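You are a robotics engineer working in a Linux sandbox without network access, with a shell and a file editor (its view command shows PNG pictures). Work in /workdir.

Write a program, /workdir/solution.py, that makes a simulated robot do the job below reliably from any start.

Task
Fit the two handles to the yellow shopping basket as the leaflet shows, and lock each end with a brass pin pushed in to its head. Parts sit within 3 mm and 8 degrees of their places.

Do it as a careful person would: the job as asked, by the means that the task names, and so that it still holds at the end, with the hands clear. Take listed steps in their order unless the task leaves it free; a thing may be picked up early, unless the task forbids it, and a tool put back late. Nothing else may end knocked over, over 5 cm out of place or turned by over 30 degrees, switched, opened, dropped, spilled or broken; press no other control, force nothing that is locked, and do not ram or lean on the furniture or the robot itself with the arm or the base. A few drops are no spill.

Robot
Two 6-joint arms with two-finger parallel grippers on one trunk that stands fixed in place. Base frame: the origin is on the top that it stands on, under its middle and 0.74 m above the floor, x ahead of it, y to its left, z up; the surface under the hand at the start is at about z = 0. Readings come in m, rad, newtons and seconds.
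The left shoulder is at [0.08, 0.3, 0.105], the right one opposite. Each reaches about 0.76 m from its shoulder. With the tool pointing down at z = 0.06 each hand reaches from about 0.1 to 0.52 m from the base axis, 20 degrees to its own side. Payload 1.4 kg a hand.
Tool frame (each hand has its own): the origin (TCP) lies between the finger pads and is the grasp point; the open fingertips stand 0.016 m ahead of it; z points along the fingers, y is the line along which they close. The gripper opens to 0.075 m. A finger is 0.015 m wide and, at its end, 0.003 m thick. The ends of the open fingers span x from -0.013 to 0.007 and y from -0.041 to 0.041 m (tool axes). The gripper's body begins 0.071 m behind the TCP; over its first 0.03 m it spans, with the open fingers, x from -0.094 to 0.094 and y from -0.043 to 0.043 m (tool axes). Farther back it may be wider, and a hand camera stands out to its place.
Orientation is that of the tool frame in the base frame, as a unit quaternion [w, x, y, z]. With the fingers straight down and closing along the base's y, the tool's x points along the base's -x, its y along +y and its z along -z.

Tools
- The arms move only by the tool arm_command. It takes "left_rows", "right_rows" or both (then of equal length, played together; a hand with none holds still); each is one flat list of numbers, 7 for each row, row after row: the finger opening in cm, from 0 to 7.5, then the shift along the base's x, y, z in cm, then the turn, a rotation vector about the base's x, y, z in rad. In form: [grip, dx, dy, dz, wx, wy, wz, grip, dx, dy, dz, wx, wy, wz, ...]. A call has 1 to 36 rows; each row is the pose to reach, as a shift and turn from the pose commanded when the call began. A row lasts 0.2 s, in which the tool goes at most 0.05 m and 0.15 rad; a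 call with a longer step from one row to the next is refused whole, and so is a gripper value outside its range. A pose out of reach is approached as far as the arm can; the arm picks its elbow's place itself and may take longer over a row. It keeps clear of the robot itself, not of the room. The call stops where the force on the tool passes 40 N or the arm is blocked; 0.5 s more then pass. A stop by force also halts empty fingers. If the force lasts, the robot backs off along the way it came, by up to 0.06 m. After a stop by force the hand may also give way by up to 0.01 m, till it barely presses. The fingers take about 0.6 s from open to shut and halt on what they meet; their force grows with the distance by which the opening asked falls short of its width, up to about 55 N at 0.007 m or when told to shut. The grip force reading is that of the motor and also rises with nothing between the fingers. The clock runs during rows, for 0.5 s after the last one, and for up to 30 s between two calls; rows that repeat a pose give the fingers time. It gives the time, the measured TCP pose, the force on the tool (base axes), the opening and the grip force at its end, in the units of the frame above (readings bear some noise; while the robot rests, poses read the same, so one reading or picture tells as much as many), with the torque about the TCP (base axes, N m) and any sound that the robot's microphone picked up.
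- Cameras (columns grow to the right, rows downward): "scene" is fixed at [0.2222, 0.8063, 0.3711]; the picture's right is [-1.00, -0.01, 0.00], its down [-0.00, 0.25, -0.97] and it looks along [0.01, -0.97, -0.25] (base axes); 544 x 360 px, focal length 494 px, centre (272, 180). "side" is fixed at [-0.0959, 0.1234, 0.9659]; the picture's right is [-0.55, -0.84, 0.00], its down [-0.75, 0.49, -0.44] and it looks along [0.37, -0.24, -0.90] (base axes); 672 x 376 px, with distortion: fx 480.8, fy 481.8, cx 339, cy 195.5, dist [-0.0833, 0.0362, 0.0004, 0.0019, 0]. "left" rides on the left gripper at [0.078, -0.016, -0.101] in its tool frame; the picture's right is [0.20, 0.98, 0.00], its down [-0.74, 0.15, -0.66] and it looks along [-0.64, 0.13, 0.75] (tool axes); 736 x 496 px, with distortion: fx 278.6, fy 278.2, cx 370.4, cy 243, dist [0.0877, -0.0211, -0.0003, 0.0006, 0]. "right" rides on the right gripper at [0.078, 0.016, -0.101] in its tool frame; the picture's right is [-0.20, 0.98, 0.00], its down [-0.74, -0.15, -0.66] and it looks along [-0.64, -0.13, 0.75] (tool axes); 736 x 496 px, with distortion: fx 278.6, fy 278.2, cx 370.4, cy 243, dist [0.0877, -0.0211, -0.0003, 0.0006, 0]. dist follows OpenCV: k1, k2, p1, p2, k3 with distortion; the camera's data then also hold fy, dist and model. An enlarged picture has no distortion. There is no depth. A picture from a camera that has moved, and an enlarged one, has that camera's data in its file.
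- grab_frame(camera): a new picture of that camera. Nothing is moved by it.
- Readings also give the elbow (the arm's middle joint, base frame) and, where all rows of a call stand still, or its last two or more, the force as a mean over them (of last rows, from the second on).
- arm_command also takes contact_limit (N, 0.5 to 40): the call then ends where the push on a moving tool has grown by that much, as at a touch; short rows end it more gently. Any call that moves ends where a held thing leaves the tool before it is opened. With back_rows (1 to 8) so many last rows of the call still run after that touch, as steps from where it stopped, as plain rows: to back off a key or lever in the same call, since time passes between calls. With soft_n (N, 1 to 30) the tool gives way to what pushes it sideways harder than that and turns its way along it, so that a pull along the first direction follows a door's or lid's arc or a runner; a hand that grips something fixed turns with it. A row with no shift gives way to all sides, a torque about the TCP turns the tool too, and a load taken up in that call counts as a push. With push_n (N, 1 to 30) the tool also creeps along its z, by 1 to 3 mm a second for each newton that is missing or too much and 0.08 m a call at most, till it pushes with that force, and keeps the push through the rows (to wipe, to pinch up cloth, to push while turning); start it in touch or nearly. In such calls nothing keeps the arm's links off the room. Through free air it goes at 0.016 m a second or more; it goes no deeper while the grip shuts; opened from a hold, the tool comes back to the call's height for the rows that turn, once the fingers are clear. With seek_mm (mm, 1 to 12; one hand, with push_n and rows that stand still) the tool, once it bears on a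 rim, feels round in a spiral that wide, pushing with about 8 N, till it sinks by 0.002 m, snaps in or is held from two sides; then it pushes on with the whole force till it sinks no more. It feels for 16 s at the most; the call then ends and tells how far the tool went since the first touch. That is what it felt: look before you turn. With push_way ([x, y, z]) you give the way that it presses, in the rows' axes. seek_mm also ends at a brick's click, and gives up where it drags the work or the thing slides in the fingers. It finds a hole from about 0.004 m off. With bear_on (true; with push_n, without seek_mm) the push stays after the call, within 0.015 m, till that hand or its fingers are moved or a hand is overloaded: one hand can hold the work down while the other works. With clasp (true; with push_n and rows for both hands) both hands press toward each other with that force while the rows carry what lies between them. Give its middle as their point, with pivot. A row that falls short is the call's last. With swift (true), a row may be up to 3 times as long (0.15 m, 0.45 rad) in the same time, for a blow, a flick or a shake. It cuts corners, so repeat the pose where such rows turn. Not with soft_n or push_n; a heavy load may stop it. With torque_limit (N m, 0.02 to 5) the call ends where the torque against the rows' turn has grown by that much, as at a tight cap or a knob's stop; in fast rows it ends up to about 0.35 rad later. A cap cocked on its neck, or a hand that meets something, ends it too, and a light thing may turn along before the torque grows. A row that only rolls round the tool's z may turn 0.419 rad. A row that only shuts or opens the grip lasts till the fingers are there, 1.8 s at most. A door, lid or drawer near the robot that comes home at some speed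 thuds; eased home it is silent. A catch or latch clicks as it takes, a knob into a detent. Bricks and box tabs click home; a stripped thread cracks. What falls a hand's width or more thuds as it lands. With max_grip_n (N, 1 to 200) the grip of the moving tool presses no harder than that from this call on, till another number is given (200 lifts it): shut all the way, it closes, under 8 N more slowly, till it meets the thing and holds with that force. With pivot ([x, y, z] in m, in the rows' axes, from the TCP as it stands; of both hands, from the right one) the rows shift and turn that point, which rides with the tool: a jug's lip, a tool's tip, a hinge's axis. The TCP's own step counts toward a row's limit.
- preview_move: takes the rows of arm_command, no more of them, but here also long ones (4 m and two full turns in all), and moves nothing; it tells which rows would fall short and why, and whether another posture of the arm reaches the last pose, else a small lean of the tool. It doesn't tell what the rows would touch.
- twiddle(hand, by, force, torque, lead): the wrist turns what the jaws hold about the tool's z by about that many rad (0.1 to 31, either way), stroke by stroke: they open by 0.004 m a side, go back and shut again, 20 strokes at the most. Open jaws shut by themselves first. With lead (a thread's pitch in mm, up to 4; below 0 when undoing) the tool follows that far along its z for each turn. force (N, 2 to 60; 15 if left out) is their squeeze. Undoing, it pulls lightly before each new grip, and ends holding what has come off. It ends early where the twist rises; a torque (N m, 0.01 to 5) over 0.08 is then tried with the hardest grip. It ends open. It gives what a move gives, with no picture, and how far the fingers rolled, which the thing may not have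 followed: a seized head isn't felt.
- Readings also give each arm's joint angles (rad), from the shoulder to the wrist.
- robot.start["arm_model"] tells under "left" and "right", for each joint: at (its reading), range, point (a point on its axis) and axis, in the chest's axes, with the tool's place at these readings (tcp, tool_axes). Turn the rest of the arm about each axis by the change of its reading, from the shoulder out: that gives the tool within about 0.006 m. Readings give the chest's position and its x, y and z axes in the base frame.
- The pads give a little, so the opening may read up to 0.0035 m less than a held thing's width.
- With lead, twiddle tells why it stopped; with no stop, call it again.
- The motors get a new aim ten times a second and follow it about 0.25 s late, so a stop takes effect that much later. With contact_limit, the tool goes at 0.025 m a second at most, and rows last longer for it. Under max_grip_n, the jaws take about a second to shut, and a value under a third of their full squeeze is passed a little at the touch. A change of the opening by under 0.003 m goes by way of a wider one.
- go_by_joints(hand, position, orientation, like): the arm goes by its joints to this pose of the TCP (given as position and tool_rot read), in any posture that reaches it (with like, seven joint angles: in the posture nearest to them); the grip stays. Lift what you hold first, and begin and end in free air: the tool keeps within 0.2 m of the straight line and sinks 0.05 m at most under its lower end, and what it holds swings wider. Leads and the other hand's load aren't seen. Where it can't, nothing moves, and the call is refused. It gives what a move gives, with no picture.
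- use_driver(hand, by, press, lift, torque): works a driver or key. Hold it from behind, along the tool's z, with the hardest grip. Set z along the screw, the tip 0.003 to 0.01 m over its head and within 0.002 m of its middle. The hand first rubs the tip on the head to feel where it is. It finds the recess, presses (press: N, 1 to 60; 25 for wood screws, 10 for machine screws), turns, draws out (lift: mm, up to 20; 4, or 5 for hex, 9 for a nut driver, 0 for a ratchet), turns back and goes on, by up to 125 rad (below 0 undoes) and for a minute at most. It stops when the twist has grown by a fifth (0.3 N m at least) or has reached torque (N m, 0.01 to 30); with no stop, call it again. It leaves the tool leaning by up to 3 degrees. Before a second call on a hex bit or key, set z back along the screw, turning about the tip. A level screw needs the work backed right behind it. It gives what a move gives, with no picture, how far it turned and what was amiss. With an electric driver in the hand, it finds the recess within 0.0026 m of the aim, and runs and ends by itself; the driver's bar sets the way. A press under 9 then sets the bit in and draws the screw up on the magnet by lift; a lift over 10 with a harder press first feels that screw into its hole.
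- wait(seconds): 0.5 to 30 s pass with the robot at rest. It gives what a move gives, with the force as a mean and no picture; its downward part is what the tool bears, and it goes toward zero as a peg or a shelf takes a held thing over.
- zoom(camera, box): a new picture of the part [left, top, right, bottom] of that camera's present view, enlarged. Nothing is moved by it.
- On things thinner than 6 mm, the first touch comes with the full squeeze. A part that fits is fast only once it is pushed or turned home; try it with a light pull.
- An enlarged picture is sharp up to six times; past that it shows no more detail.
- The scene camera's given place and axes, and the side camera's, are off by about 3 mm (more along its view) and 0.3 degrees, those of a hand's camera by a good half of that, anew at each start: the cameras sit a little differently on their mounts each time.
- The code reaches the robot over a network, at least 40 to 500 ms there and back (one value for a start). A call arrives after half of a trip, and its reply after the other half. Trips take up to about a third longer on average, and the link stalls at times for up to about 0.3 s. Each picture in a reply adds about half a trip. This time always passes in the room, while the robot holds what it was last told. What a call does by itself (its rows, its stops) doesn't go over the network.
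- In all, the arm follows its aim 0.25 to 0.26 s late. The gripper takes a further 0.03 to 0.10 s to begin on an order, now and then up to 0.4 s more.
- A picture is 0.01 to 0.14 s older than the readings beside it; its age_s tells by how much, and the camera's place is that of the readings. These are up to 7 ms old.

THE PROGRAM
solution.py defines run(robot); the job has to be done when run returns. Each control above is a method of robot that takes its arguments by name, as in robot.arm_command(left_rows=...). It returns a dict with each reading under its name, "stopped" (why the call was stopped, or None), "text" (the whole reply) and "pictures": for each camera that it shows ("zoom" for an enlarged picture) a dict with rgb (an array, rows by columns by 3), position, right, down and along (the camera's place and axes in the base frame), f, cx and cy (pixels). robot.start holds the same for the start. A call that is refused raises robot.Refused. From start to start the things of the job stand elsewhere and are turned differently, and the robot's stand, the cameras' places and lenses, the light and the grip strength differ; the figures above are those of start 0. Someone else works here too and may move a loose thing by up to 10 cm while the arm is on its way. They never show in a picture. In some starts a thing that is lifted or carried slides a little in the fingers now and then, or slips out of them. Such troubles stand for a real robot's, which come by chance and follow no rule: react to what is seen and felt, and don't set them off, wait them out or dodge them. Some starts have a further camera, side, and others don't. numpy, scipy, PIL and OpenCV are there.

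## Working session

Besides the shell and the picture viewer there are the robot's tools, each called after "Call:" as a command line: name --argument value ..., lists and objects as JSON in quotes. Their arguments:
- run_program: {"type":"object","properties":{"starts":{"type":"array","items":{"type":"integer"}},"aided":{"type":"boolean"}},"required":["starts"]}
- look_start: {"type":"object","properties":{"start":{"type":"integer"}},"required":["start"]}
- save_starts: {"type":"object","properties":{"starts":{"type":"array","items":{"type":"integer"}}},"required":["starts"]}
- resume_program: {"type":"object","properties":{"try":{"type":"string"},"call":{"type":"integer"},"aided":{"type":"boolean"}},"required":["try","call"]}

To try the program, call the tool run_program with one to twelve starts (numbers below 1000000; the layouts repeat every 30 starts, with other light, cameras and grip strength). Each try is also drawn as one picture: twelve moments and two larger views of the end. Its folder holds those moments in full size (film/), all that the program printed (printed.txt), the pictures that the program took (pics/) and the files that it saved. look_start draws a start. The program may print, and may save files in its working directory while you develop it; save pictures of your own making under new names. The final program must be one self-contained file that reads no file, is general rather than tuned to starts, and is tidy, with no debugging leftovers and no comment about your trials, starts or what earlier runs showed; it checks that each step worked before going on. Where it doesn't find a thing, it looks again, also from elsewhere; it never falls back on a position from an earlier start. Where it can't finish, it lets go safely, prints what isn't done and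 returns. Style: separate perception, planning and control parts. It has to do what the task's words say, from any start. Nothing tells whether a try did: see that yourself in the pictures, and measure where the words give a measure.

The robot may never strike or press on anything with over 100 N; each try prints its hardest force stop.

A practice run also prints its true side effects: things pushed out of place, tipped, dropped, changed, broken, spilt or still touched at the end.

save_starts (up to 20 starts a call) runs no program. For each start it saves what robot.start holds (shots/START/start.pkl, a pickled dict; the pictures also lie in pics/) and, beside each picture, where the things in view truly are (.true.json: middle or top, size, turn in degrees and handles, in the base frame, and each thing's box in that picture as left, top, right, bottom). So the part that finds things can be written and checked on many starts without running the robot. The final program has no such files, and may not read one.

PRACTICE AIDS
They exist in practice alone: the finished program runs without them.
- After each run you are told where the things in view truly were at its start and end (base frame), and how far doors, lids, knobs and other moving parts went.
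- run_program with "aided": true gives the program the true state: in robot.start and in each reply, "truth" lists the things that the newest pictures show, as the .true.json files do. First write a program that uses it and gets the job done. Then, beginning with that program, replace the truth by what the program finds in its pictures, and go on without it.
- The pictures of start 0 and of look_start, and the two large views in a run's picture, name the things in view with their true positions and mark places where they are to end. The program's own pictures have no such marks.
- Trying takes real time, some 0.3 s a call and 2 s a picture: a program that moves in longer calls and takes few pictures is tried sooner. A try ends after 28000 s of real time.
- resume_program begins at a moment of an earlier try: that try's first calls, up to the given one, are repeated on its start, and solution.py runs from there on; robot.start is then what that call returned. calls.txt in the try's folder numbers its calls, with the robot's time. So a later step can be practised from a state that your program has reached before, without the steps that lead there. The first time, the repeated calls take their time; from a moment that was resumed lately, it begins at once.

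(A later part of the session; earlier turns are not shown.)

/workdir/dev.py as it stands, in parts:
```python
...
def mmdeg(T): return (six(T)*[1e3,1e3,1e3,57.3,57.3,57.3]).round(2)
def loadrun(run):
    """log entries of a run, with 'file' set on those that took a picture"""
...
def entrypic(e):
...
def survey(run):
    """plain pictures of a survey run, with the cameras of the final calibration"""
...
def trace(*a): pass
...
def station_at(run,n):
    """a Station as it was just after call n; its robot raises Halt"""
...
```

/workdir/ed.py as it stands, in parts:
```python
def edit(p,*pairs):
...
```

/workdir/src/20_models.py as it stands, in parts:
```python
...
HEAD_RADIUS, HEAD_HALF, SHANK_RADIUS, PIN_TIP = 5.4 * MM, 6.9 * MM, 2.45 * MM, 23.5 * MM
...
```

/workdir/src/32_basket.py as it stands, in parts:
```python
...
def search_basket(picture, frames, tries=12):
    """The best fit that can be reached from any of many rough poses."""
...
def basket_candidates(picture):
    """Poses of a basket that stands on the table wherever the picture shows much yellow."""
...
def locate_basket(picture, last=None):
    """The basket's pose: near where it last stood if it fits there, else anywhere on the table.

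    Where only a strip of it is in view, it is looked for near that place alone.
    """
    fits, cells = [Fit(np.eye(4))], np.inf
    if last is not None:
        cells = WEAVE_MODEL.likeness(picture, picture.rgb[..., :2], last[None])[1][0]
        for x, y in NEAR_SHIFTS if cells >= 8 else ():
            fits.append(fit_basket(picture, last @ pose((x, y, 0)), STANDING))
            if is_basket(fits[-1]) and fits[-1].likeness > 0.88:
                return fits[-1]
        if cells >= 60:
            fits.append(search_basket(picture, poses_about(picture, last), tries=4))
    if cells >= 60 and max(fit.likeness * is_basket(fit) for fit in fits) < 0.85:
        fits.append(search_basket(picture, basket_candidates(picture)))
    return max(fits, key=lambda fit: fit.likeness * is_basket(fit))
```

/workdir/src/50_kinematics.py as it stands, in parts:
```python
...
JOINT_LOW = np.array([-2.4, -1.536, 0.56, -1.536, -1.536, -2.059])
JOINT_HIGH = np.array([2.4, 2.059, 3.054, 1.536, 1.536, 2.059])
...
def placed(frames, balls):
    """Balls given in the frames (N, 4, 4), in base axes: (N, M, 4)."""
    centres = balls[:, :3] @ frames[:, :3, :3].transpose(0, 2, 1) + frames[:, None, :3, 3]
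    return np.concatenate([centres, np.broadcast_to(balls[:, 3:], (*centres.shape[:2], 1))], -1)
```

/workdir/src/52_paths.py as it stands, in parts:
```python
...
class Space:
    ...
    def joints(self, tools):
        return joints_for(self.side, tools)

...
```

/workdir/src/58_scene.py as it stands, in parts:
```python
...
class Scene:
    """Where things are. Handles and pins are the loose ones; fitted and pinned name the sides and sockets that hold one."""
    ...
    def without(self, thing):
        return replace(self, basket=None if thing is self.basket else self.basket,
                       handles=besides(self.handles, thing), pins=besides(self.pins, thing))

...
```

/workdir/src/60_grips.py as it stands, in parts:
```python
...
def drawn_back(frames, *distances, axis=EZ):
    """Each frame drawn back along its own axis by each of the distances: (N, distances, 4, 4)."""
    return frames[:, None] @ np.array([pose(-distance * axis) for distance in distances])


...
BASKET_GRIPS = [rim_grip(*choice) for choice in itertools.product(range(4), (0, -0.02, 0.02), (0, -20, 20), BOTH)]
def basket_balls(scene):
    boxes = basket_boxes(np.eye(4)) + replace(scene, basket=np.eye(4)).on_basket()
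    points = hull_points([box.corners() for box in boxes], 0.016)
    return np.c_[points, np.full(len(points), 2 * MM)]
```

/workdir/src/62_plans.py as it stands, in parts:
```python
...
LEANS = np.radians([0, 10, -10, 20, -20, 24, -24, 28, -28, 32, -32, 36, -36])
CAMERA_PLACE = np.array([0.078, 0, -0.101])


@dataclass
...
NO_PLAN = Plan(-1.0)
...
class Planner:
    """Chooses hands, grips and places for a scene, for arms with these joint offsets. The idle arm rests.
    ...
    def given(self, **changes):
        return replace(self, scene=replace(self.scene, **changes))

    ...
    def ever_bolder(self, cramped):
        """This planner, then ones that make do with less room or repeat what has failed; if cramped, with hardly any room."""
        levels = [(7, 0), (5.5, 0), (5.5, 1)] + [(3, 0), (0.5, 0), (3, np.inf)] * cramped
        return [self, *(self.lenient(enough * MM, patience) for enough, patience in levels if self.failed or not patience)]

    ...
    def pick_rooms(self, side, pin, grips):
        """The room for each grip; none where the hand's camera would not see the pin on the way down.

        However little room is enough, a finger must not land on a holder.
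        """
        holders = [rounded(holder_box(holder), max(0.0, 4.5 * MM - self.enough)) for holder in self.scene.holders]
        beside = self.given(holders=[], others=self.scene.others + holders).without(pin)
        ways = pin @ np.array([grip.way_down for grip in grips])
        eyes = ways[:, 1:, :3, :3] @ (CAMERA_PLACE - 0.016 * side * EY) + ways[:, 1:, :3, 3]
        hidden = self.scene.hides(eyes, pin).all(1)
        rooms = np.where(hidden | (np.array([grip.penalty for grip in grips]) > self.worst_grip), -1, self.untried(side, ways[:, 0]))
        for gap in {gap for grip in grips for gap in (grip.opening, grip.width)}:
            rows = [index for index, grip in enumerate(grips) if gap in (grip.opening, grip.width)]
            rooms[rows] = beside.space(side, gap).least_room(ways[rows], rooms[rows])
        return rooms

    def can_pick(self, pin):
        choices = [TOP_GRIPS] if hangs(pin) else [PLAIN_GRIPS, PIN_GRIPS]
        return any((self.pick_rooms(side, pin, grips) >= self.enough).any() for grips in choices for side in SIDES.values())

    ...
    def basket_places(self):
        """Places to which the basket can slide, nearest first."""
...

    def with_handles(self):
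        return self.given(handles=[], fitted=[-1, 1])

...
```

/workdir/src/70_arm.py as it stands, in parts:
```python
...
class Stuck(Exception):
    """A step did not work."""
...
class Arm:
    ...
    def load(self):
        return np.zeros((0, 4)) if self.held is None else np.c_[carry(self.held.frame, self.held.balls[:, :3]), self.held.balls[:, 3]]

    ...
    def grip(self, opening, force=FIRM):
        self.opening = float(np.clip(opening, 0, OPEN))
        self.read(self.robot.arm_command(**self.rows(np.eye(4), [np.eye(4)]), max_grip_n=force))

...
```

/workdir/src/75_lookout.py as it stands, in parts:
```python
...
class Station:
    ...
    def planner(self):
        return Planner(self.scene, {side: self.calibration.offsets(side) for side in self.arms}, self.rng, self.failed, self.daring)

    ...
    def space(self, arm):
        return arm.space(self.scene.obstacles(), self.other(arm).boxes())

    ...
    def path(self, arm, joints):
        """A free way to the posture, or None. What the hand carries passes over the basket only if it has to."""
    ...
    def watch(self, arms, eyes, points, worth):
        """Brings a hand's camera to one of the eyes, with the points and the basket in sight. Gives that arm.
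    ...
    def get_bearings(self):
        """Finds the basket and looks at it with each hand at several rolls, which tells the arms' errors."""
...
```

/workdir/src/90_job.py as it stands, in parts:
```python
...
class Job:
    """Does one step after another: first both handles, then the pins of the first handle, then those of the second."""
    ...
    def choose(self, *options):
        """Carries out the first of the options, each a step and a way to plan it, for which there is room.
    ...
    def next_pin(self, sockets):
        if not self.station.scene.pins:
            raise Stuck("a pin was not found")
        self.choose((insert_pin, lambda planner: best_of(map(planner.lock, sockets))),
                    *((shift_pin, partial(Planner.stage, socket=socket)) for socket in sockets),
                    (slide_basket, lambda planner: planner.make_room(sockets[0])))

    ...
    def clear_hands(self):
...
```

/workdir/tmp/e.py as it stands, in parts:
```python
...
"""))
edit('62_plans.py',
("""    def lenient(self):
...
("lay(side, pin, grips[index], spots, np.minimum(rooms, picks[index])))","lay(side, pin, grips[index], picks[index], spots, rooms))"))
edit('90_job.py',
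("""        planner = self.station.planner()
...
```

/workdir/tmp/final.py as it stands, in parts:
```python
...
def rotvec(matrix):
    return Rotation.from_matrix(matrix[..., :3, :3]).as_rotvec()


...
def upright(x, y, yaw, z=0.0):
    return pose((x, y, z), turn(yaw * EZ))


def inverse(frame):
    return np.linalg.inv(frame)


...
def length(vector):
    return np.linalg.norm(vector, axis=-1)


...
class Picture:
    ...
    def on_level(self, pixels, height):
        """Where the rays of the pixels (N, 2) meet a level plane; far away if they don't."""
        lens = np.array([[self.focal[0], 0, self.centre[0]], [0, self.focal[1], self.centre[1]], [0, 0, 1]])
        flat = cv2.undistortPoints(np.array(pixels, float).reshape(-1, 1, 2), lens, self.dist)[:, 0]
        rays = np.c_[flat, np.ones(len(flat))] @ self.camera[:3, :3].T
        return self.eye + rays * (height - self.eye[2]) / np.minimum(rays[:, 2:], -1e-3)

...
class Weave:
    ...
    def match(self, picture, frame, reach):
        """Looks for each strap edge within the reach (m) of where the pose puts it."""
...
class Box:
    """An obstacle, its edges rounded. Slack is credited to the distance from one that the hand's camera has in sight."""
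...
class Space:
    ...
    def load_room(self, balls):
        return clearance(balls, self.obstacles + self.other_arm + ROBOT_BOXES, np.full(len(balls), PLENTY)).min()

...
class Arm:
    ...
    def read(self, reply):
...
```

View /workdir/runs/041_start324/film/09_909s.png

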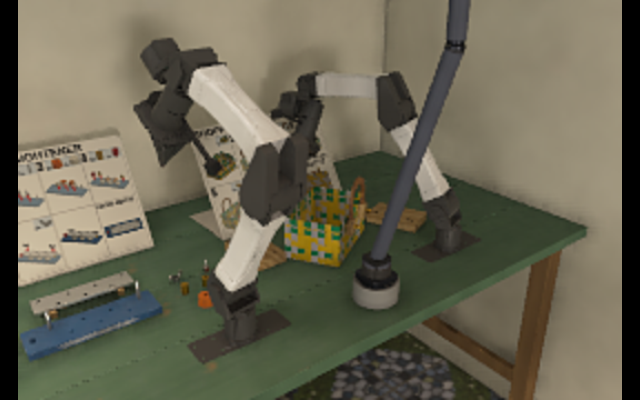

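```bash
cd /workdir && cat > tmp/q.py <<'E'
import sys,re; sys.path.insert(0,"/workdir")
from dev import *
run=sys.argv[1]; every=int(sys.argv[2]); a=int(sys.argv[3]); b=int(sys.argv[4])
L={e['n']:e for e in loadrun('runs/'+run)}
k=0
for line in open(f'runs/{run}/trace.txt',errors='ignore'):
    m=re.match(r'(\d+) \d+s (look|ODD) (\w+) ([\d.]+) (\d+) chi ([\d.]+) \[(.*)\]',line)
    if not m: continue
    n=int(m[1]); est=np.array(m[7].split(),float)
    if not a<=n<=b: continue
    t=[t for t in (L[n]['truth'] or []) if t['name']=='shopping basket']
    k+=1
    if t and (k%every==0 or m[2]=='ODD'):
        t=t[0]; print(n,m[2],m[3],m[4],m[5],'chi',m[6],'err',(est[:2]-np.array(t['centre'][:2])*1e3).round(1),round((est[5]-t['yaw']-90+90)%180-90,1),est[2:5] if m[2]=='ODD' else '')
E
python tmp/q.py 041_start324 4 0 720
```

```text
14 look right 0.97 418 chi 30.2 err [-6.3 -0.3] -2.8 
33 look left 0.99 231 chi 4.5 err [-8.3 -2.2] -2.4 
62 look right 0.96 34 chi 11.5 err [-9.4 -2.8] -2.6 
79 look left 1.00 44 chi 5.9 err [-10.7  -3.4] -2.6 
105 look right 0.91 307 chi 17.2 err [-12.2  -3.6] -2.7 
141 look left 0.78 290 chi 8.3 err [-11.9  -3.5] -2.7 
159 look left 0.78 277 chi 0.2 err [-12.1  -3.2] -2.7 
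177 look left 0.92 317 chi 4.2 err [-11.8  -3.5] -2.6 
203 look left 0.96 308 chi 1.2 err [-12.   -3.2] -2.7 
219 look left 0.96 311 chi 0.3 err [-11.8  -3.5] -2.4 
258 ODD right 0.87 47 chi 45.7 err [-12.3   5.7] -1.7 [ 5.2  1.8 -0.2]
260 ODD right 0.87 48 chi 43.2 err [-12.3   5.6] -1.7 [ 5.2  1.8 -0.2]
264 ODD right 0.86 43 chi 50.3 err [-7.8  4.2] -0.2 [ 2.3  0.5 -0. ]
266 look right 0.86 55 chi 16.4 err [-8.6  0.2] -1.3 
280 look right 0.84 45 chi 0.9 err [-13.   -0.4] -0.8 
305 ODD left 0.96 232 chi 26338.3 err [-13.1  -6.9] -3.2 [ 0.8  0.  -0.2]
307 ODD left 0.96 234 chi 26350.0 err [-14.   -8.1] -3.3 [ 1.5 -0.1 -0. ]
307 look left 0.96 234 chi 0.8 err [-14.6  -7.5] -3.2 
333 look right 0.96 80 chi 1.8 err [-12.7  -7.9] -3.3 
348 look right 0.92 236 chi 2.2 err [-13.   -7.6] -3.3 
353 ODD right 0.95 198 chi 51.1 err [-11.  -11.5] -3.6 [-6.  -0.5  2.1]
355 ODD right 0.95 201 chi 48.5 err [-11.2 -11.2] -3.5 [-5.9 -0.6  2.1]
359 ODD right 0.96 270 chi 54.5 err [-13.9  -5.2] -3.5 [ 1.5  0.8 -1.2]
361 ODD right 0.97 268 chi 52.8 err [-13.9  -5.1] -3.5 [ 1.6  0.9 -1.1]
373 look right 0.90 155 chi 17.1 err [-12.5  -8.4] -2.9 
423 look right 0.96 247 chi 2.8 err [-13.2  -7.3] -2.6 
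446 look right 0.98 171 chi 4.3 err [-14.1  -6.9] -2.8 
459 ODD right 0.98 130 chi 52.1 err [-14.7  -8.7] -2.9 [-7.9 -0.7  2.1]
461 ODD right 0.98 130 chi 46.6 err [-14.8  -8.7] -3.0 [-7.9 -0.6  2.1]
473 look right 0.98 135 chi 5.2 err [-13.   -2.7] -3.0 
484 look right 0.97 143 chi 2.4 err [-13.   -3.1] -2.6 
521 look left 0.97 82 chi 15.5 err [-13.8  -6. ] -3.2 
532 look left 0.97 124 chi 1.5 err [-12.7  -5.2] -3.0 
545 look left 0.98 243 chi 4.1 err [-11.2  -7.2] -3.0 
581 look left 0.92 120 chi 0.4 err [-14.3  -7.1] -2.8 
593 look left 0.90 198 chi 8.2 err [-16.5  -8. ] -2.5 
608 look left 0.94 134 chi 0.5 err [-14.2  -7.2] -2.5 
648 look left 0.99 42 chi 13.1 err [-12.6 -11. ] -4.0 
680 look right 0.92 269 chi 1.5 err [-11.7  -9.5] -3.3 
```

```bash
cd /workdir && grep -n "joint_room" src/*.py; sed -n 1,30p src/50_kinematics.py; grep -n "def joint_room" -A6 src/50_kinematics.py; grep -n "class Space" -A95 src/52_paths.py; cat exp_fringe.py | tail -30; sed -n 60,100p dev.py
```

```text
src/50_kinematics.py:66:def joint_room(joints):
src/52_paths.py:165:        valid = np.flatnonzero(joint_room(joints - self.offsets) > 0)
src/52_paths.py:201:        room = np.minimum(PLENTY if room is None else room, 0.14 * joint_room(joints - self.offsets).min(1) + 2 * MM)
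src/56_views.py:27:    return joints[joint_room(joints) > 0.12]
src/75_lookout.py:38:        path = self.path(arm, joints) if joint_room(joints) > -0.1 else None
src/75_lookout.py:192:        views = Viewpoints(arm.side, arm.mount, arm.lens, joints[joint_room(joints) > 0.12])

# =============================================================================
# Planning: the arms' geometry
# =============================================================================

SIDES = {"left": 1.0, "right": -1.0}
OPEN = 0.075
# Joints: azimuth, shoulder, elbow, wrist pitch, wrist lean, roll.
JOINT_LOW = np.array([-2.4, -1.536, 0.56, -1.536, -1.536, -2.059])
JOINT_HIGH = np.array([2.4, 2.059, 3.054, 1.536, 1.536, 2.059])
UPPER_ARM, FOREARM, WRIST_DROP = 0.264, np.array([0.245, 0, 0.06]), 0.074
WRIST_TO_TCP = np.array([0.044, 0, 0.1662])
FINGERS_DOWN = np.diag([-1.0, 1.0, -1.0])
JOINT_OFFSETS = np.array([(0, 0, 0), (0.02, 0, 0.105), (0, 0, UPPER_ARM), FOREARM, (0, 0, -WRIST_DROP), (0, 0, 0)])
JOINT_AXES = (2, 1, 1, 1, 0, 2)
JOINT_ZEROS = np.array([0, 0, np.pi / 2, np.pi / 2, 0, 0])


def arm_base(side):
    return np.array([0.06, 0.3 * side, 0.0])


def rest_joints(side):
    return np.array([0.15 * side, -0.5, 1.55, 1.3, 0, 0])


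def link_frames(side, joints):
    """Frames of the six links and of the tool, for joint angles of any array shape."""
    angles = np.asarray(joints) - JOINT_ZEROS
    frame = np.broadcast_to(pose(arm_base(side)), (*angles.shape[:-1], 4, 4))
66:def joint_room(joints):
67-    """The smallest distance of any joint from its end; below zero where out of reach."""
68-    return np.nan_to_num(np.minimum(joints - JOINT_LOW, JOINT_HIGH - joints).min(-1), nan=-1.0)
69-
70-
71-def hull_points(pieces, spacing):
72-    """Points along all lines between the corners of each convex piece, thinned to about the spacing."""
144:class Space:
145-    """What one arm has to keep clear of, with its opening, the balls of what it carries and where that may not go."""
146-    side: float
147-    obstacles: list
148-    other_arm: list
149-    gap: float
150-    load: np.ndarray = field(default_factory=lambda: np.zeros((0, 4)))
151-    offsets: np.ndarray = field(default_factory=lambda: np.zeros(6))
152-    barred: list = field(default_factory=list)
153-
154-    def joints(self, tools):
155-        return joints_for(self.side, tools)
156-
157-    def room(self, joints, enough=0.03, near_tips=0.0):
158-        """The distance to the nearest obstacle for each set of joint angles, up to enough.
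159-
160-        Fingertips and what they hold are guided by sight, so near_tips is credited to them.
161-        """
162-        shape = np.shape(joints)[:-1]
163-        joints = np.reshape(joints, (-1, 6))
164-        result = np.full(len(joints), -1.0)
165-        valid = np.flatnonzero(joint_room(joints - self.offsets) > 0)
166-        for chunk in np.array_split(valid, len(valid) // 300 + 1) if len(valid) else ():
167-            result[chunk] = self._room(joints[chunk], enough, near_tips)
168-        return result.reshape(shape)
169-
170-    def _room(self, joints, enough, near_tips):
171-        """The wrist also keeps ahead of the arm's upright axis, past which the arm would swing round."""
172-        frames = link_frames(self.side, joints)
173-        hand = hand_balls(self.side, self.gap)
174-        guided = np.r_[np.clip(1.3 - length(hand[:, [0, 2]]) / 0.06, 0, 1), np.ones(len(self.load))]
175-        balls = placed(frames[-1], np.r_[hand, self.load])
176-        room = np.minimum(enough, (balls[..., 2] - balls[..., 3] + 0.03 * guided * (near_tips > 0)).min(1))
177-        room = np.minimum(room, np.sum((frames[4] - frames[0])[:, :3, 3] * frames[0][:, :3, 0], -1) - 0.02)
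178-        balls[..., 3] -= near_tips * guided
179-        upper, fore, wrist = (placed(frames[index], balls) for index, balls in LINK_BALLS.items())
180-        links = np.concatenate([upper[:, 2:], fore, wrist], 1)
181-        room = clearance(balls, self.obstacles + self.other_arm + POSTS, room)
182-        room = clearance(links, self.obstacles + self.other_arm, np.minimum(room, (links[..., 2] - links[..., 3]).min(1)))
183-        room = clearance(balls[:, len(hand):], self.barred, room)
184-        return self._body_room(joints - self.offsets, room)
185-
186-    def _body_room(self, readings, room):
187-        """The robot guards its own body by the joints' readings."""
188-        frames, hand = link_frames(self.side, readings), guard_balls(self.side, self.gap)
189-        room = clearance(placed(frames[-1], hand), GUARDED_BODY + self.other_arm, room)
190-        room = clearance(np.concatenate([placed(frames[index], LINK_BALLS[index]) for index in (2, 3)], 1), ROBOT_BOXES, room)
191-        for index, link in GUARDED_LINKS.items():
192-            room = clearance(placed(inverse(frames[index]) @ frames[-1], hand), [link], room)
193-        return room
194-
195-    def load_room(self, balls):
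196-        return clearance(balls, self.obstacles + self.other_arm + ROBOT_BOXES, np.full(len(balls), PLENTY)).min()
197-
198-    def least_room(self, ways, room=None):
199-        """For each way, a row of tool poses with guided fingertips, the least room on it; no more than the room given."""
200-        joints = self.joints(ways)
201-        room = np.minimum(PLENTY if room is None else room, 0.14 * joint_room(joints - self.offsets).min(1) + 2 * MM)
202-        for column in joints.swapaxes(0, 1):
203-            open_ways = room > 0
204-            room[open_ways] = np.minimum(room[open_ways], self.room(column[open_ways], PLENTY, GUIDED))
205-        return room
206-
207-    def path(self, start, goal, margin, rng):
208-        """Corners of a free way through joint space, or None. Near a cramped end the margin shrinks."""
209-        ends = np.array([start, goal])
210-        end_rooms = self.room(ends, margin) - 1.5 * MM
211-
212-        def free(joints):
213-            away = np.abs((joints[:, None] - ends) * JOINT_LEVERS).sum(-1)
214-            return (self.room(joints, margin) >= np.minimum(margin, (end_rooms + 0.05 * away).min(1))).all()
215-
216-        def passable(first, second):
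217-            way = np.linspace(first, second, int(np.abs((second - first) * JOINT_LEVERS).sum() / 0.012) + 2)
218-            return free(way[2::5]) and free(way)
219-
220-        if passable(start, goal):
221-            return [start, goal]
222-        trees = [[(start, None)], [(goal, None)]]
223-        for attempt in range(900):
224-            if attempt % 3 and attempt > 40:
225-                grown, other = sorted(trees, key=len)
226-                near, spread = grown[rng.integers(len(grown) // 2, len(grown))][0], rng.uniform(0.05, 0.5)
227-            else:
228-                grown, other = trees[attempt % 2], trees[1 - attempt % 2]
229-                near, spread = start + np.clip(rng.uniform(-0.3, 1.3), 0, 1) * (goal - start), rng.uniform(0.2, 1)
230-            aim = near + spread * (rng.normal(size=6) * (0.3, 0.35, 0.35, 0.4, 0.4, 0.5) - (0, 0.2, 0.35, 0.1, 0, 0))
231-            aim = np.clip(aim, JOINT_LOW + 0.1, JOINT_HIGH - 0.1)
232-            if free(aim[None]) and link_to(grown, aim, passable) and link_to(other, aim, passable):
233-                return shortened(branch(trees[0])[::-1] + branch(trees[1])[1:], passable)
234-        return None
235-
236-
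237-def link_to(tree, aim, passable):
238-    for index in np.argsort([length((node - aim) * JOINT_LEVERS) for node, _ in tree])[:2]:
239-        if passable(tree[index][0], aim):
LIMIT=3000
MOST_TROUBLES=5
def go(robot):
    J=Job(robot); watch(robot,J.station); S=J.station
    b=things(robot.start['truth'],'shopping basket')[0]['centre']
    if abs(b[0]-.285)+abs(b[1]-.009)>.003:
        plain_look=S.look_over; first=[1]
        def look_over(margin,thorough):
            plain_look(margin,thorough)
            if first:
                first.pop(); real=Scene.lacks_pins; Scene.lacks_pins=lambda s:True
                trace('FRINGE begin'); plain_look(FRINGE,True); trace('FRINGE end'); Scene.lacks_pins=real
        S.look_over=look_over
    J.work(); J.report()
        rd=toolpose(e['read'],h); ang=joints_for(side,rd); P.camera=cal.true_tool(side,ang)@inverse(rd)@raw.camera@cal.seat(side)
        o=[k for k in SIDES if k!=h][0]; oj=joints_for(-side,cal.true_tool(-side,joints_for(-side,toolpose(e['read'],o))))
        P.cover([b.corners() for b in arm_boxes(-side,oj,OPEN)+arm_boxes(side,joints_for(side,cal.true_tool(side,ang)),OPEN)[:2]],.02)
        P.note=e['note']; (out if e['name']=='grab_frame' else zooms).append(P)
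    truth=[]
    for e in L:
        for x in e['truth'] or []:
            if not any(y['name']==x['name'] and length(np.array(y['centre'])-x['centre'])<.004 for y in truth): truth.append(x)
    return out,zooms,D['basket'],truth

def trace(*a): pass
def truths(*a): pass
class Halt(Exception): pass
def station_at(run,n):
    """a Station as it was just after call n; its robot raises Halt"""
    L=loadrun(run); e=L[n-1]; x=(L[n] if n<len(L) else e)['extra']
    class R:
        Refused=ValueError
        def __getattr__(s,name):
            def call(**kw): raise Halt(name)
            return call
    r=R(); pics={}
    for h in SIDES:
        f=sorted(glob.glob(f'{run}/pics/*_{h}.png'))[0]; pics[h]=dict(json.load(open(f[:-4]+'.json')),rgb=cv2.imread(f)[:,:,::-1].copy())
    first={}
    for h in SIDES:
        g=next(a for a in L if a['name']=='grab_frame' and a['kw']['camera']==h); first.update({k:v for k,v in g['read'].items() if k.startswith(h)})
        pics[h]=dict(json.load(open(g['file'])),rgb=pics[h]['rgb'])
    r.__dict__['start']=dict(first,pictures=pics); S=Station(r)
    k=x if 'scene' in x else dict(pickle.load(open(run+'/scenes.pkl','rb'))[-1]); d=dict(k['scene']); d['others']=[Box(*b) for b in d['others']]
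    S.scene=Scene(**d); S.scene.basket=x['basket']
    for a in S.arms.values():
        a.read(e['read']); a.opening=a.gap
        if a.name in x['held']: a.held=Held(x['held'][a.name],x.get('balls',{}).get(a.name,PIN_BALLS),a.tool,0.04*EZ)
    S.calibration.state=k['cal'] if 'cal' in k else k['state']
    return S
```

```bash
cd /workdir && cp -r src old/src_fringe && cat > tmp/e1.py <<'E'
import sys; sys.path.insert(0,"/workdir")
from ed import edit
edit('50_kinematics.py',
('''JOINT_HIGH = np.array([2.4, 2.059, 3.054, 1.536, 1.536, 2.059])
''','''JOINT_HIGH = np.array([2.4, 2.059, 3.054, 1.536, 1.536, 2.059])
# An arm swings farther round than this only to look for a stray pin and to fetch it.
WORKING_AZIMUTH = 2.0
'''),
('''def joint_room(joints):
    """The smallest distance of any joint from its end; below zero where out of reach."""
    return np.nan_to_num(np.minimum(joints - JOINT_LOW, JOINT_HIGH - joints).min(-1), nan=-1.0)
''','''def joint_room(joints, azimuth=np.inf):
    """The smallest distance of any joint from its end, or from that azimuth; below zero where out of reach."""
    room = np.minimum(joints - JOINT_LOW, JOINT_HIGH - joints).min(-1)
    return np.nan_to_num(np.minimum(room, azimuth - np.abs(joints[..., 0])), nan=-1.0)
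'''))
edit('52_paths.py',
('def least_room(self, ways, room=None):','def least_room(self, ways, room=None, azimuth=WORKING_AZIMUTH):'),
('0.14 * joint_room(joints - self.offsets).min(1)','0.14 * joint_room(joints - self.offsets, azimuth).min(1)'))
edit('56_views.py',('return joints[joint_room(joints) > 0.12]','return joints[joint_room(joints, WORKING_AZIMUTH) > 0.12]'))
edit('62_plans.py',
('least_room(ways[rows], rooms[rows])','least_room(ways[rows], rooms[rows], azimuth=np.inf)'),
('''    def with_handles(self):
''','''    def uncover(self):
        """Slides the basket off a pin that it may hide, toward the middle of the table."""
        basket = self.scene.basket
        places = [place for place in itertools.islice(self.basket_places(), 500)
                  if length((place - basket)[:3, 3]) > 0.04 and length(rotvec(inverse(basket) @ place)) < 0.15]
        places.sort(key=lambda place: length(place[:3, 3] - TABLE_MIDDLE))
        return next(filter(None, map(self.carry_basket, places[:30])), NO_PLAN)

    def with_handles(self):
'''),
('''CAMERA_PLACE = np.array([0.078, 0, -0.101])
''','''CAMERA_PLACE = np.array([0.078, 0, -0.101])
TABLE_MIDDLE = np.array([0.26, 0, 0])
'''))
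edit('90_job.py',
('''        if not self.station.scene.pins:
            raise Stuck("a pin was not found")
''','''        if not self.station.scene.pins:
            if self.looked_again:
                self.choose((slide_basket, Planner.uncover))
            raise Stuck("a pin was not found")
'''))
edit('32_basket.py',
('''        fits.append(search_basket(picture, basket_candidates(picture)))
''','''        anywhere = search_basket(picture, basket_candidates(picture))
        fits += [anywhere] * (anywhere.edges >= 80)
'''))
E
python tmp/e1.py; cat > tmp/q2.py <<'E'
import sys,time; sys.path.insert(0,"/workdir")
from dev import *
for run,n in (('041_start338',778),('041_start324',770),('041_start318',424),('041_start328',479),('041_start333',459)):
    S=station_at('runs/'+run,n); t=time.time()
    for P in S.planner().ever_bolder(True):
        plan=P.uncover()
        if plan: break
    print(run,mmdeg(S.scene.basket),'->',plan and (plan.side,mmdeg(plan.goal),P.enough),round(time.time()-t,1))
E
python tmp/q2.py; cat build.sh; grep -ah " look " runs/0[34]*/trace.txt | awk '$1<12 {print $6}' | sort -n | head -10 | tr '\n' ' '
```

```text
041_start338 [300.14 177.57   0.     0.     0.   -14.58] -> Plan(score=-1.0, side=0.0, thing=None, grip=None, goal=None, room=-1.0) 6.4
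041_start324 [246.2  -66.71   0.     0.     0.   120.89] -> (-1.0, array([216.2 , -36.71,   0.  ,   0.  ,   0.  , 120.89]), 0.007) 1.2
041_start318 [278.37 -17.61   0.     0.     0.     0.24] -> (1.0, array([248.37,  12.39,   0.  ,   0.  ,   0.  ,   0.24]), 0.007) 1.3
041_start328 [241.35 -97.87   0.     0.     0.    83.62] -> (1.0, array([271.35, -67.87,   0.  ,   0.  ,   0.  ,  83.62]), 0.007) 1.5
041_start333 [281.46   1.27   0.     0.     0.    -1.6 ] -> (1.0, array([236.46,   1.27,   0.  ,   0.  ,   0.  ,  -1.6 ]), 0.007) 1.3
#!/bin/sh
cd /workdir; cat src/*.py devrun.py ${1:-exp.py} > solution.py; python3 -m py_compile solution.py
106 109 109 110 111 111 118 119 124 125 
```

```bash
cd /workdir && grep -n "BASKET_GRIPS" -B8 -A4 src/60_grips.py | head -50; grep -n "def basket_balls" -A10 src/*.py; cat > tmp/q2.py <<'E'
import sys,time; sys.path.insert(0,"/workdir")
from dev import *
for n in (778,823,912):
    S=station_at('runs/041_start338',n); P=S.planner(); b=S.scene.basket
    print([mmdeg(h) for h in S.scene.holders]); print([(mmdeg(o.frame)[[0,1,2,5]],(o.half*1e3).round()) for o in S.scene.others if length((o.frame-b)[:2,3])<.25])
    print('room',P.without(b).space(1,0).load_room(placed(b[None],basket_balls(S.scene))))
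    pl=list(itertools.islice(P.basket_places(),500)); print(len(pl))
    places = [place for place in pl if length((place - b)[:3, 3]) > 0.04 and length(rotvec(inverse(b) @ place)) < 0.15]
    print(len(places)); places.sort(key=lambda place: length(place[:3, 3] - TABLE_MIDDLE))
    tools=np.array([grip.shut for grip in BASKET_GRIPS])
    for side in (1,-1):
        print(side,(P.without(b).space(side,.004).least_room((b@tools)[:,None])*1e3).round(), (P.space(side,.03).least_room(drawn_back(b@tools,0,BASKET_GRIPS[0].stroke))*1e3).round())
    print([mmdeg(p)[[0,1,5]] for p in places[:3]])
E
python tmp/q2.py
```

```text
118-PIN_GRIPS = [side_grip(tilt, lean, reverse, skew, shank, narrow) for tilt, lean, reverse, skew, shank, narrow
119-             in itertools.product(range(-30, 46, 15), range(-20, 21, 10), BOTH, range(-30, 31, 15), BOTH, BOTH)
120-             if (not shank or (tilt >= 30 if reverse else tilt <= 0)) and not (narrow and skew)]
121-PIN_GRIPS += [end_grip(*choice) for choice in itertools.product(range(-30, 46, 5), (-90, 90), (0, 3.5 * MM))]
122-TOP_GRIPS = [top_grip(*choice) for choice in itertools.product((-30, -22, -12, 0, 15), range(0, 360, 15))]
123-PUSHERS = [pusher(*choice) for choice in ((-10, True), (-25, True), (0, True), (13, True), (45, False), (38, False), (30, False))]
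124-HANDLE_GRIPS = [arch_grip(*choice) for choice in itertools.product(range(-80, 81, 20), range(-55, 56, 5), BOTH)]
125-HANDLE_GRIPS = [grip for grip in HANDLE_GRIPS if grip.stroke < 0.06]
126:BASKET_GRIPS = [rim_grip(*choice) for choice in itertools.product(range(4), (0, -0.02, 0.02), (0, -20, 20), BOTH)]
127-
128-
129-def basket_balls(scene):
130-    boxes = basket_boxes(np.eye(4)) + replace(scene, basket=np.eye(4)).on_basket()
src/60_grips.py:129:def basket_balls(scene):
src/60_grips.py-130-    boxes = basket_boxes(np.eye(4)) + replace(scene, basket=np.eye(4)).on_basket()
src/60_grips.py-131-    points = hull_points([box.corners() for box in boxes], 0.016)
src/60_grips.py-132-    return np.c_[points, np.full(len(points), 2 * MM)]
[]
[(array([335. ,   0. ,  62.5,   0. ]), array([265., 500.,  62.]))]
room -0.06100000000000001
500
129
1 [  -36.  -128.   -39.  -126. -1000.  -129.   -36.  -127.   -39.  -125.   -35.  -129.   -36.  -128.   -39.  -127.    -5.  -130.   -36.   -36.   -39.   -35.
   -35.   -39.   -36.   -36.   -39.   -35.   -35.   -39.   -36.   -36.   -39.   -35.   -35.   -39.   -92.   -36.  -108.    -3.   -78.   -39.   -97.   -36.
  -111.   -10.   -85.   -39.   -86.   -36.  -104.   -35.   -70.   -39.   -36.   -36.   -39.   -35.   -35.   -39.   -36.   -36.   -39.   -35.   -35.   -39.
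   -36.   -36.   -39.   -35.   -35.   -39.] [ -36. -128.  -39. -126.  -24. -130.  -36. -127.  -39. -125.  -19. -129.  -36. -128.  -39. -127.  -31. -130.  -36.  -36.   -6.  -35.  -35.  -39.  -36.  -36.
   -8.  -35.  -35.  -39.  -36.  -36.   -4.  -35.  -35.  -39.  -92.  -36. -110.  -29.  -78.  -39.  -97.  -36. -114.  -37.  -85.  -39.  -86.  -36. -107.  -22.
  -70.  -39.  -36.  -36.  -39.  -35.   -4.   -3.  -36.  -36.  -39.  -35.  -35.  -39.  -36.  -36.  -39.  -35.  -10.   -7.]
-1 [-138. -138. -138. -138. -138. -138. -138. -138. -138. -138. -138. -138. -138. -138. -138. -138. -138. -138. -138. -138. -138. -151. -138. -138. -138. -151.
  -39. -150. -138. -138. -138. -138. -138. -151. -138. -138.  -36. -138. -138. -138.  -35.  -39.  -36. -138. -138. -138.  -35.  -39.  -36.   -3. -138. -138.
  -35.  -39. -138. -138. -138. -138.  -91. -138. -138. -138. -138. -138.  -93. -138. -138. -138. -138. -138.  -88. -138.] [-138. -138. -138. -138. -138. -138. -138. -138. -138. -138. -138. -138. -138. -138. -138. -138. -138. -138. -138. -138. -138. -151. -138. -138. -138. -151.
  -39. -150. -138. -138. -138. -138. -138. -151. -138. -138. -138. -138. -138. -138.  -35. -138. -138. -138. -138. -138.  -35. -138. -138. -138. -138. -138.
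  -35. -138. -138. -138. -138. -138.  -91. -138. -138. -138. -138. -138.  -93. -138. -138. -138. -138. -138.  -88. -138.]
[array([270.14, 117.57, -14.58]), array([270.14, 117.57,  -8.58]), array([270.14, 117.57, -20.58])]
[]
[(array([335. ,   0. ,  62.5,   0. ]), array([265., 500.,  62.]))]
room -0.06100000000000001
500
129
1 [  -36.  -127.   -39.  -126. -1000.  -129.   -36.  -127.   -39.  -124.   -35.  -129.   -36.  -128.   -39.  -127.    -5.  -130.   -36.   -36.   -39.   -35.
   -35.   -39.   -36.   -36.   -39.   -35.   -35.   -39.   -36.   -36.   -39.   -35.   -35.   -39.   -92.   -36.  -108.    -3.   -78.   -39.   -97.   -36.
  -112.   -10.   -85.   -39.   -86.   -36.  -104.   -35.   -70.   -39.   -36.   -36.   -39.   -35.   -35.   -39.   -36.   -36.   -39.   -35.   -35.   -39.
   -36.   -36.   -39.   -35.   -35.   -39.] [ -36. -127.  -39. -126.  -24. -130.  -36. -127.  -39. -124.  -19. -129.  -36. -128.  -39. -127.  -31. -130.  -36.  -36.   -6.  -35.  -35.  -39.  -36.  -36.
   -8.  -35.  -35.  -39.  -36.  -36.   -4.  -35.  -35.  -39.  -92.  -36. -111.  -29.  -78.  -39.  -97.  -36. -114.  -37.  -85.  -39.  -86.  -36. -107.  -22.
  -70.  -39.  -36.  -36.  -39.  -35.   -4.   -3.  -36.  -36.  -39.  -35.  -35.  -39.  -36.  -36.  -39.  -35.  -10.   -7.]
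-1 [-138. -138. -138. -138. -138. -138. -138. -138. -138. -138. -138. -138. -138. -138. -138. -138. -138. -138. -138. -138. -138. -151. -138. -138. -138. -151.
  -39. -150. -138. -138. -138. -138. -138. -151. -138. -138.  -36. -138. -138. -138.  -35.  -39.  -36. -138. -138. -138.  -35.  -39.  -36.   -3. -138. -138.
  -35.  -39. -138. -138. -138. -138.  -91. -138. -138. -138. -138. -138.  -93. -138. -138. -138. -138. -138.  -88. -138.] [-138. -138. -138. -138. -138. -138. -138. -138. -138. -138. -138. -138. -138. -138. -138. -138. -138. -138. -138. -138. -138. -151. -138. -138. -138. -151.
  -39. -150. -138. -138. -138. -138. -138. -151. -138. -138. -138. -138. -138. -138.  -35. -138. -138. -138. -138. -138.  -35. -138. -138. -138. -138. -138.
  -35. -138. -138. -138. -138. -138.  -91. -138. -138. -138. -138. -138.  -93. -138. -138. -138. -138. -138.  -88. -138.]
[array([270.19, 117.57, -14.58]), array([270.19, 117.57,  -8.58]), array([270.19, 117.57, -20.58])]
[]
[(array([335. ,   0. ,  62.5,   0. ]), array([265., 500.,  62.]))]
room -0.061
500
129
1 [  -36.  -127.   -39.  -126. -1000.  -129.   -36.  -127.   -39.  -124.   -35.  -129.   -36.  -128.   -39.  -127.    -5.  -130.   -36.   -36.   -39.   -35.
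   -35.   -39.   -36.   -36.   -39.   -35.   -35.   -39.   -36.   -36.   -39.   -35.   -35.   -39.   -92.   -36.  -108.    -3.   -78.   -39.   -97.   -36.
  -112.   -10.   -85.   -39.   -86.   -36.  -104.   -35.   -70.   -39.   -36.   -36.   -39.   -35.   -35.   -39.   -36.   -36.   -39.   -35.   -35.   -39.
   -36.   -36.   -39.   -35.   -35.   -39.] [ -36. -127.  -39. -126.  -24. -130.  -36. -127.  -39. -124.  -19. -129.  -36. -128.  -39. -127.  -31. -130.  -36.  -36.   -6.  -35.  -35.  -39.  -36.  -36.
   -8.  -35.  -35.  -39.  -36.  -36.   -4.  -35.  -35.  -39.  -92.  -36. -111.  -29.  -78.  -39.  -97.  -36. -114.  -37.  -85.  -39.  -86.  -36. -107.  -22.
  -70.  -39.  -36.  -36.  -39.  -35.   -4.   -3.  -36.  -36.  -39.  -35.  -35.  -39.  -36.  -36.  -39.  -35.  -10.   -7.]
-1 [-138. -138. -138. -138. -138. -138. -138. -138. -138. -138. -138. -138. -138. -138. -138. -138. -138. -138. -138. -138. -138. -151. -138. -138. -138. -151.
  -39. -151. -138. -138. -138. -138. -138. -151. -138. -138.  -36. -138. -138. -138.  -35.  -39.  -36. -138. -138. -138.  -35.  -39.  -36.   -2.  -20. -138.
  -35.  -39. -138. -138. -138. -138.  -91. -138. -138. -138. -138. -138.  -93. -138. -138. -138. -138. -138.  -88. -138.] [-138. -138. -138. -138. -138. -138. -138. -138. -138. -138. -138. -138. -138. -138. -138. -138. -138. -138. -138. -138. -138. -151. -138. -138. -138. -151.
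  -39. -151. -138. -138. -138. -138. -138. -151. -138. -138. -138. -138. -138. -138.  -35. -138. -138. -138. -138. -138.  -35. -138. -138. -138. -138. -138.
  -35. -138. -138. -138. -138. -138.  -91. -138. -138. -138. -138. -138.  -93. -138. -138. -138. -138. -138.  -88. -138.]
[array([270.12, 117.45, -14.63]), array([270.12, 117.45,  -8.63]), array([270.12, 117.45, -20.63])]
```

```bash
cd /workdir && cat > tmp/q2.py <<'E'
import sys,time; sys.path.insert(0,"/workdir")
from dev import *
for n in (680,777,822,911):
    S=station_at('runs/041_start338',n)
    if not S.scene.holders:
        k=pickle.load(open('runs/041_start338/scenes.pkl','rb')); k=dict(k[{777:2,822:3,911:4}[n]]); d=dict(k['scene']); d['others']=[Box(*b) for b in d['others']]; S.scene=Scene(**d)
    b=S.scene.basket
    print(n,len(S.scene.holders),[(mmdeg(o.frame)[[0,1,2,5]],(o.half*1e3).round()) for o in S.scene.others if length((o.frame-b)[:2,3])<.2])
    for P in S.planner().ever_bolder(True):
        plan=P.uncover()
        if plan: break
    print(mmdeg(b),'->',plan and (plan.side,mmdeg(plan.goal),P.enough))
    if plan:
        pin=upright(.292,.275,np.radians(100),HEAD_RADIUS)
        print([bool(Q.given(basket=plan.goal,pins=[pin]).can_pick(pin)) for Q in S.planner().ever_bolder(True)])
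E
python tmp/q2.py
```

```text
680 2 []
[298.76 177.86   0.     0.     0.   -14.51] -> (1.0, array([268.76,  72.86,   0.  ,   0.  ,   0.  , -14.51]), 0.007)
[False, False, False, False, False]
777 2 [(array([292.  , 272.  ,   0.  ,  90.01]), array([14., 12., 60.]))]
[300.14 177.57   0.     0.     0.   -14.58] -> (1.0, array([255.14,  72.57,   0.  ,   0.  ,   0.  , -14.58]), 0.007)
[False, False, False, False, False]
822 2 []
[300.19 177.57   0.     0.     0.   -14.58] -> (1.0, array([270.19,  87.57,   0.  ,   0.  ,   0.  , -14.58]), 0.007)
[False, False, False, False, False]
911 2 []
[300.12 177.45   0.     0.     0.   -14.63] -> (1.0, array([270.12,  72.45,   0.  ,   0.  ,   0.  , -14.63]), 0.007)
[False, False, False, False, False]
```

```bash
cd /workdir && cat > tmp/q2.py <<'E'
import sys,time; sys.path.insert(0,"/workdir")
from dev import *
S=station_at('runs/041_start338',680)
L=loadrun('runs/041_start338')
print([t for t in L[701]['truth'] if t['name'] in('brass pin','shopping basket')], [mmdeg(h) for h in S.scene.holders])
goal=S.planner().uncover().goal
z=entrypic(L[701]); print(z.on_level(np.array([[290,268.],[400,245.]]),HEAD_RADIUS))
tip,head=z.on_level(np.array([[290,268.],[400,245.]]),HEAD_RADIUS)
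pin=upright(*head[:2],np.arctan2(*(tip-head)[1::-1]),HEAD_RADIUS); print(mmdeg(pin))
print([bool(Q.given(basket=goal,pins=[pin]).can_pick(pin)) for Q in S.planner().ever_bolder(True)])
E
python tmp/q2.py; cat exp.py; cat > exp_unc.py <<'E'
LIMIT=3000
MOST_TROUBLES=5
def go(robot):
    J=Job(robot); watch(robot,J.station); S=J.station
    S.get_bearings(); S.survey(False)
    plan=S.planner().uncover()
    trace('STEP uncover',plan.side,plan.goal,S.scene.basket)
    J.choose((slide_basket, Planner.uncover))
    J.clear_hands()
E
```

```text
[{'name': 'shopping basket', 'centre': [0.305, 0.187, 0.055], 'size': [0.179, 0.214, 0.11], 'yaw': -104.0, 'tilt': 0, 'foot_top_z': [0.0, 0.11]}, {'name': 'brass pin', 'centre': [0.277, 0.284, 0.089], 'size': [0.011, 0.011, 0.031], 'yaw': 165.0, 'tilt': 93, 'foot_top_z': [0.081, 0.097]}, {'name': 'brass pin', 'centre': [0.297, 0.282, 0.005], 'size': [0.011, 0.011, 0.031], 'yaw': -24.0, 'tilt': 90, 'foot_top_z': [-0.001, 0.012]}] [array([135.53, -97.6 ,   0.  ,   0.  ,   0.  ,   7.27]), array([221.33, 324.16,   0.  ,   0.  ,   0.  ,   7.71])]
[[0.3007 0.2861 0.0054]
 [0.2923 0.2684 0.0054]]
[292.27 268.38   5.4    0.     0.    64.6 ]
[True, True, True, True, True]
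LIMIT=3000
MOST_TROUBLES=5
def go(robot):
    J=Job(robot); watch(robot,J.station)
    J.work(); J.report()
```

```bash
cd /workdir && python final.py 2>&1 | tail -12; cp solution.py old/final_j.py; rm -rf old/src_j; cp -r src old/src_j; wc -l solution.py; grep -n "trace\|truth\|TAP\|keep(\|open(\|pickle" solution.py; python -c "import ast;ast.parse(open('solution.py').read())"; diff old/final_i.py solution.py | grep -c '^[<>]'; sed -n 1,30p solution.py
```

```text
unused local distance points
unused local drawn_back axis
unused local spots space
unused local ways_in socket
unused local push socket
unused local push near
unused local seats face
unused local uncover basket
unused local make_room free
unused local rows origin
unused local __init__ robot
2996 lines; longest 150
2995 solution.py
81
"""Fits two handles to a woven basket and locks their four ends with brass pins."""

import copy
import itertools
from dataclasses import dataclass, field, replace
from functools import partial

import cv2
import numpy as np
from scipy.spatial.transform import Rotation

# =============================================================================
# Rigid motions
# =============================================================================

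MM = 0.001
EX, EY, EZ = np.eye(3)
CUBE = np.array(list(itertools.product((-1, 1), repeat=3)))


def turn(rotvec):
    return Rotation.from_rotvec(np.array(rotvec, float)).as_matrix()


def rotvec(matrix):
    return Rotation.from_matrix(matrix[..., :3, :3]).as_rotvec()


def pose(position=(0, 0, 0), rotation=np.eye(3)):
    result = np.eye(4)
```

```bash
cd /workdir && python final.py 2>&1 | grep -v "unused local"; cmp solution.py old/final_j.py && echo same
```

```text
never read: []
2996 lines; longest 150
same
```

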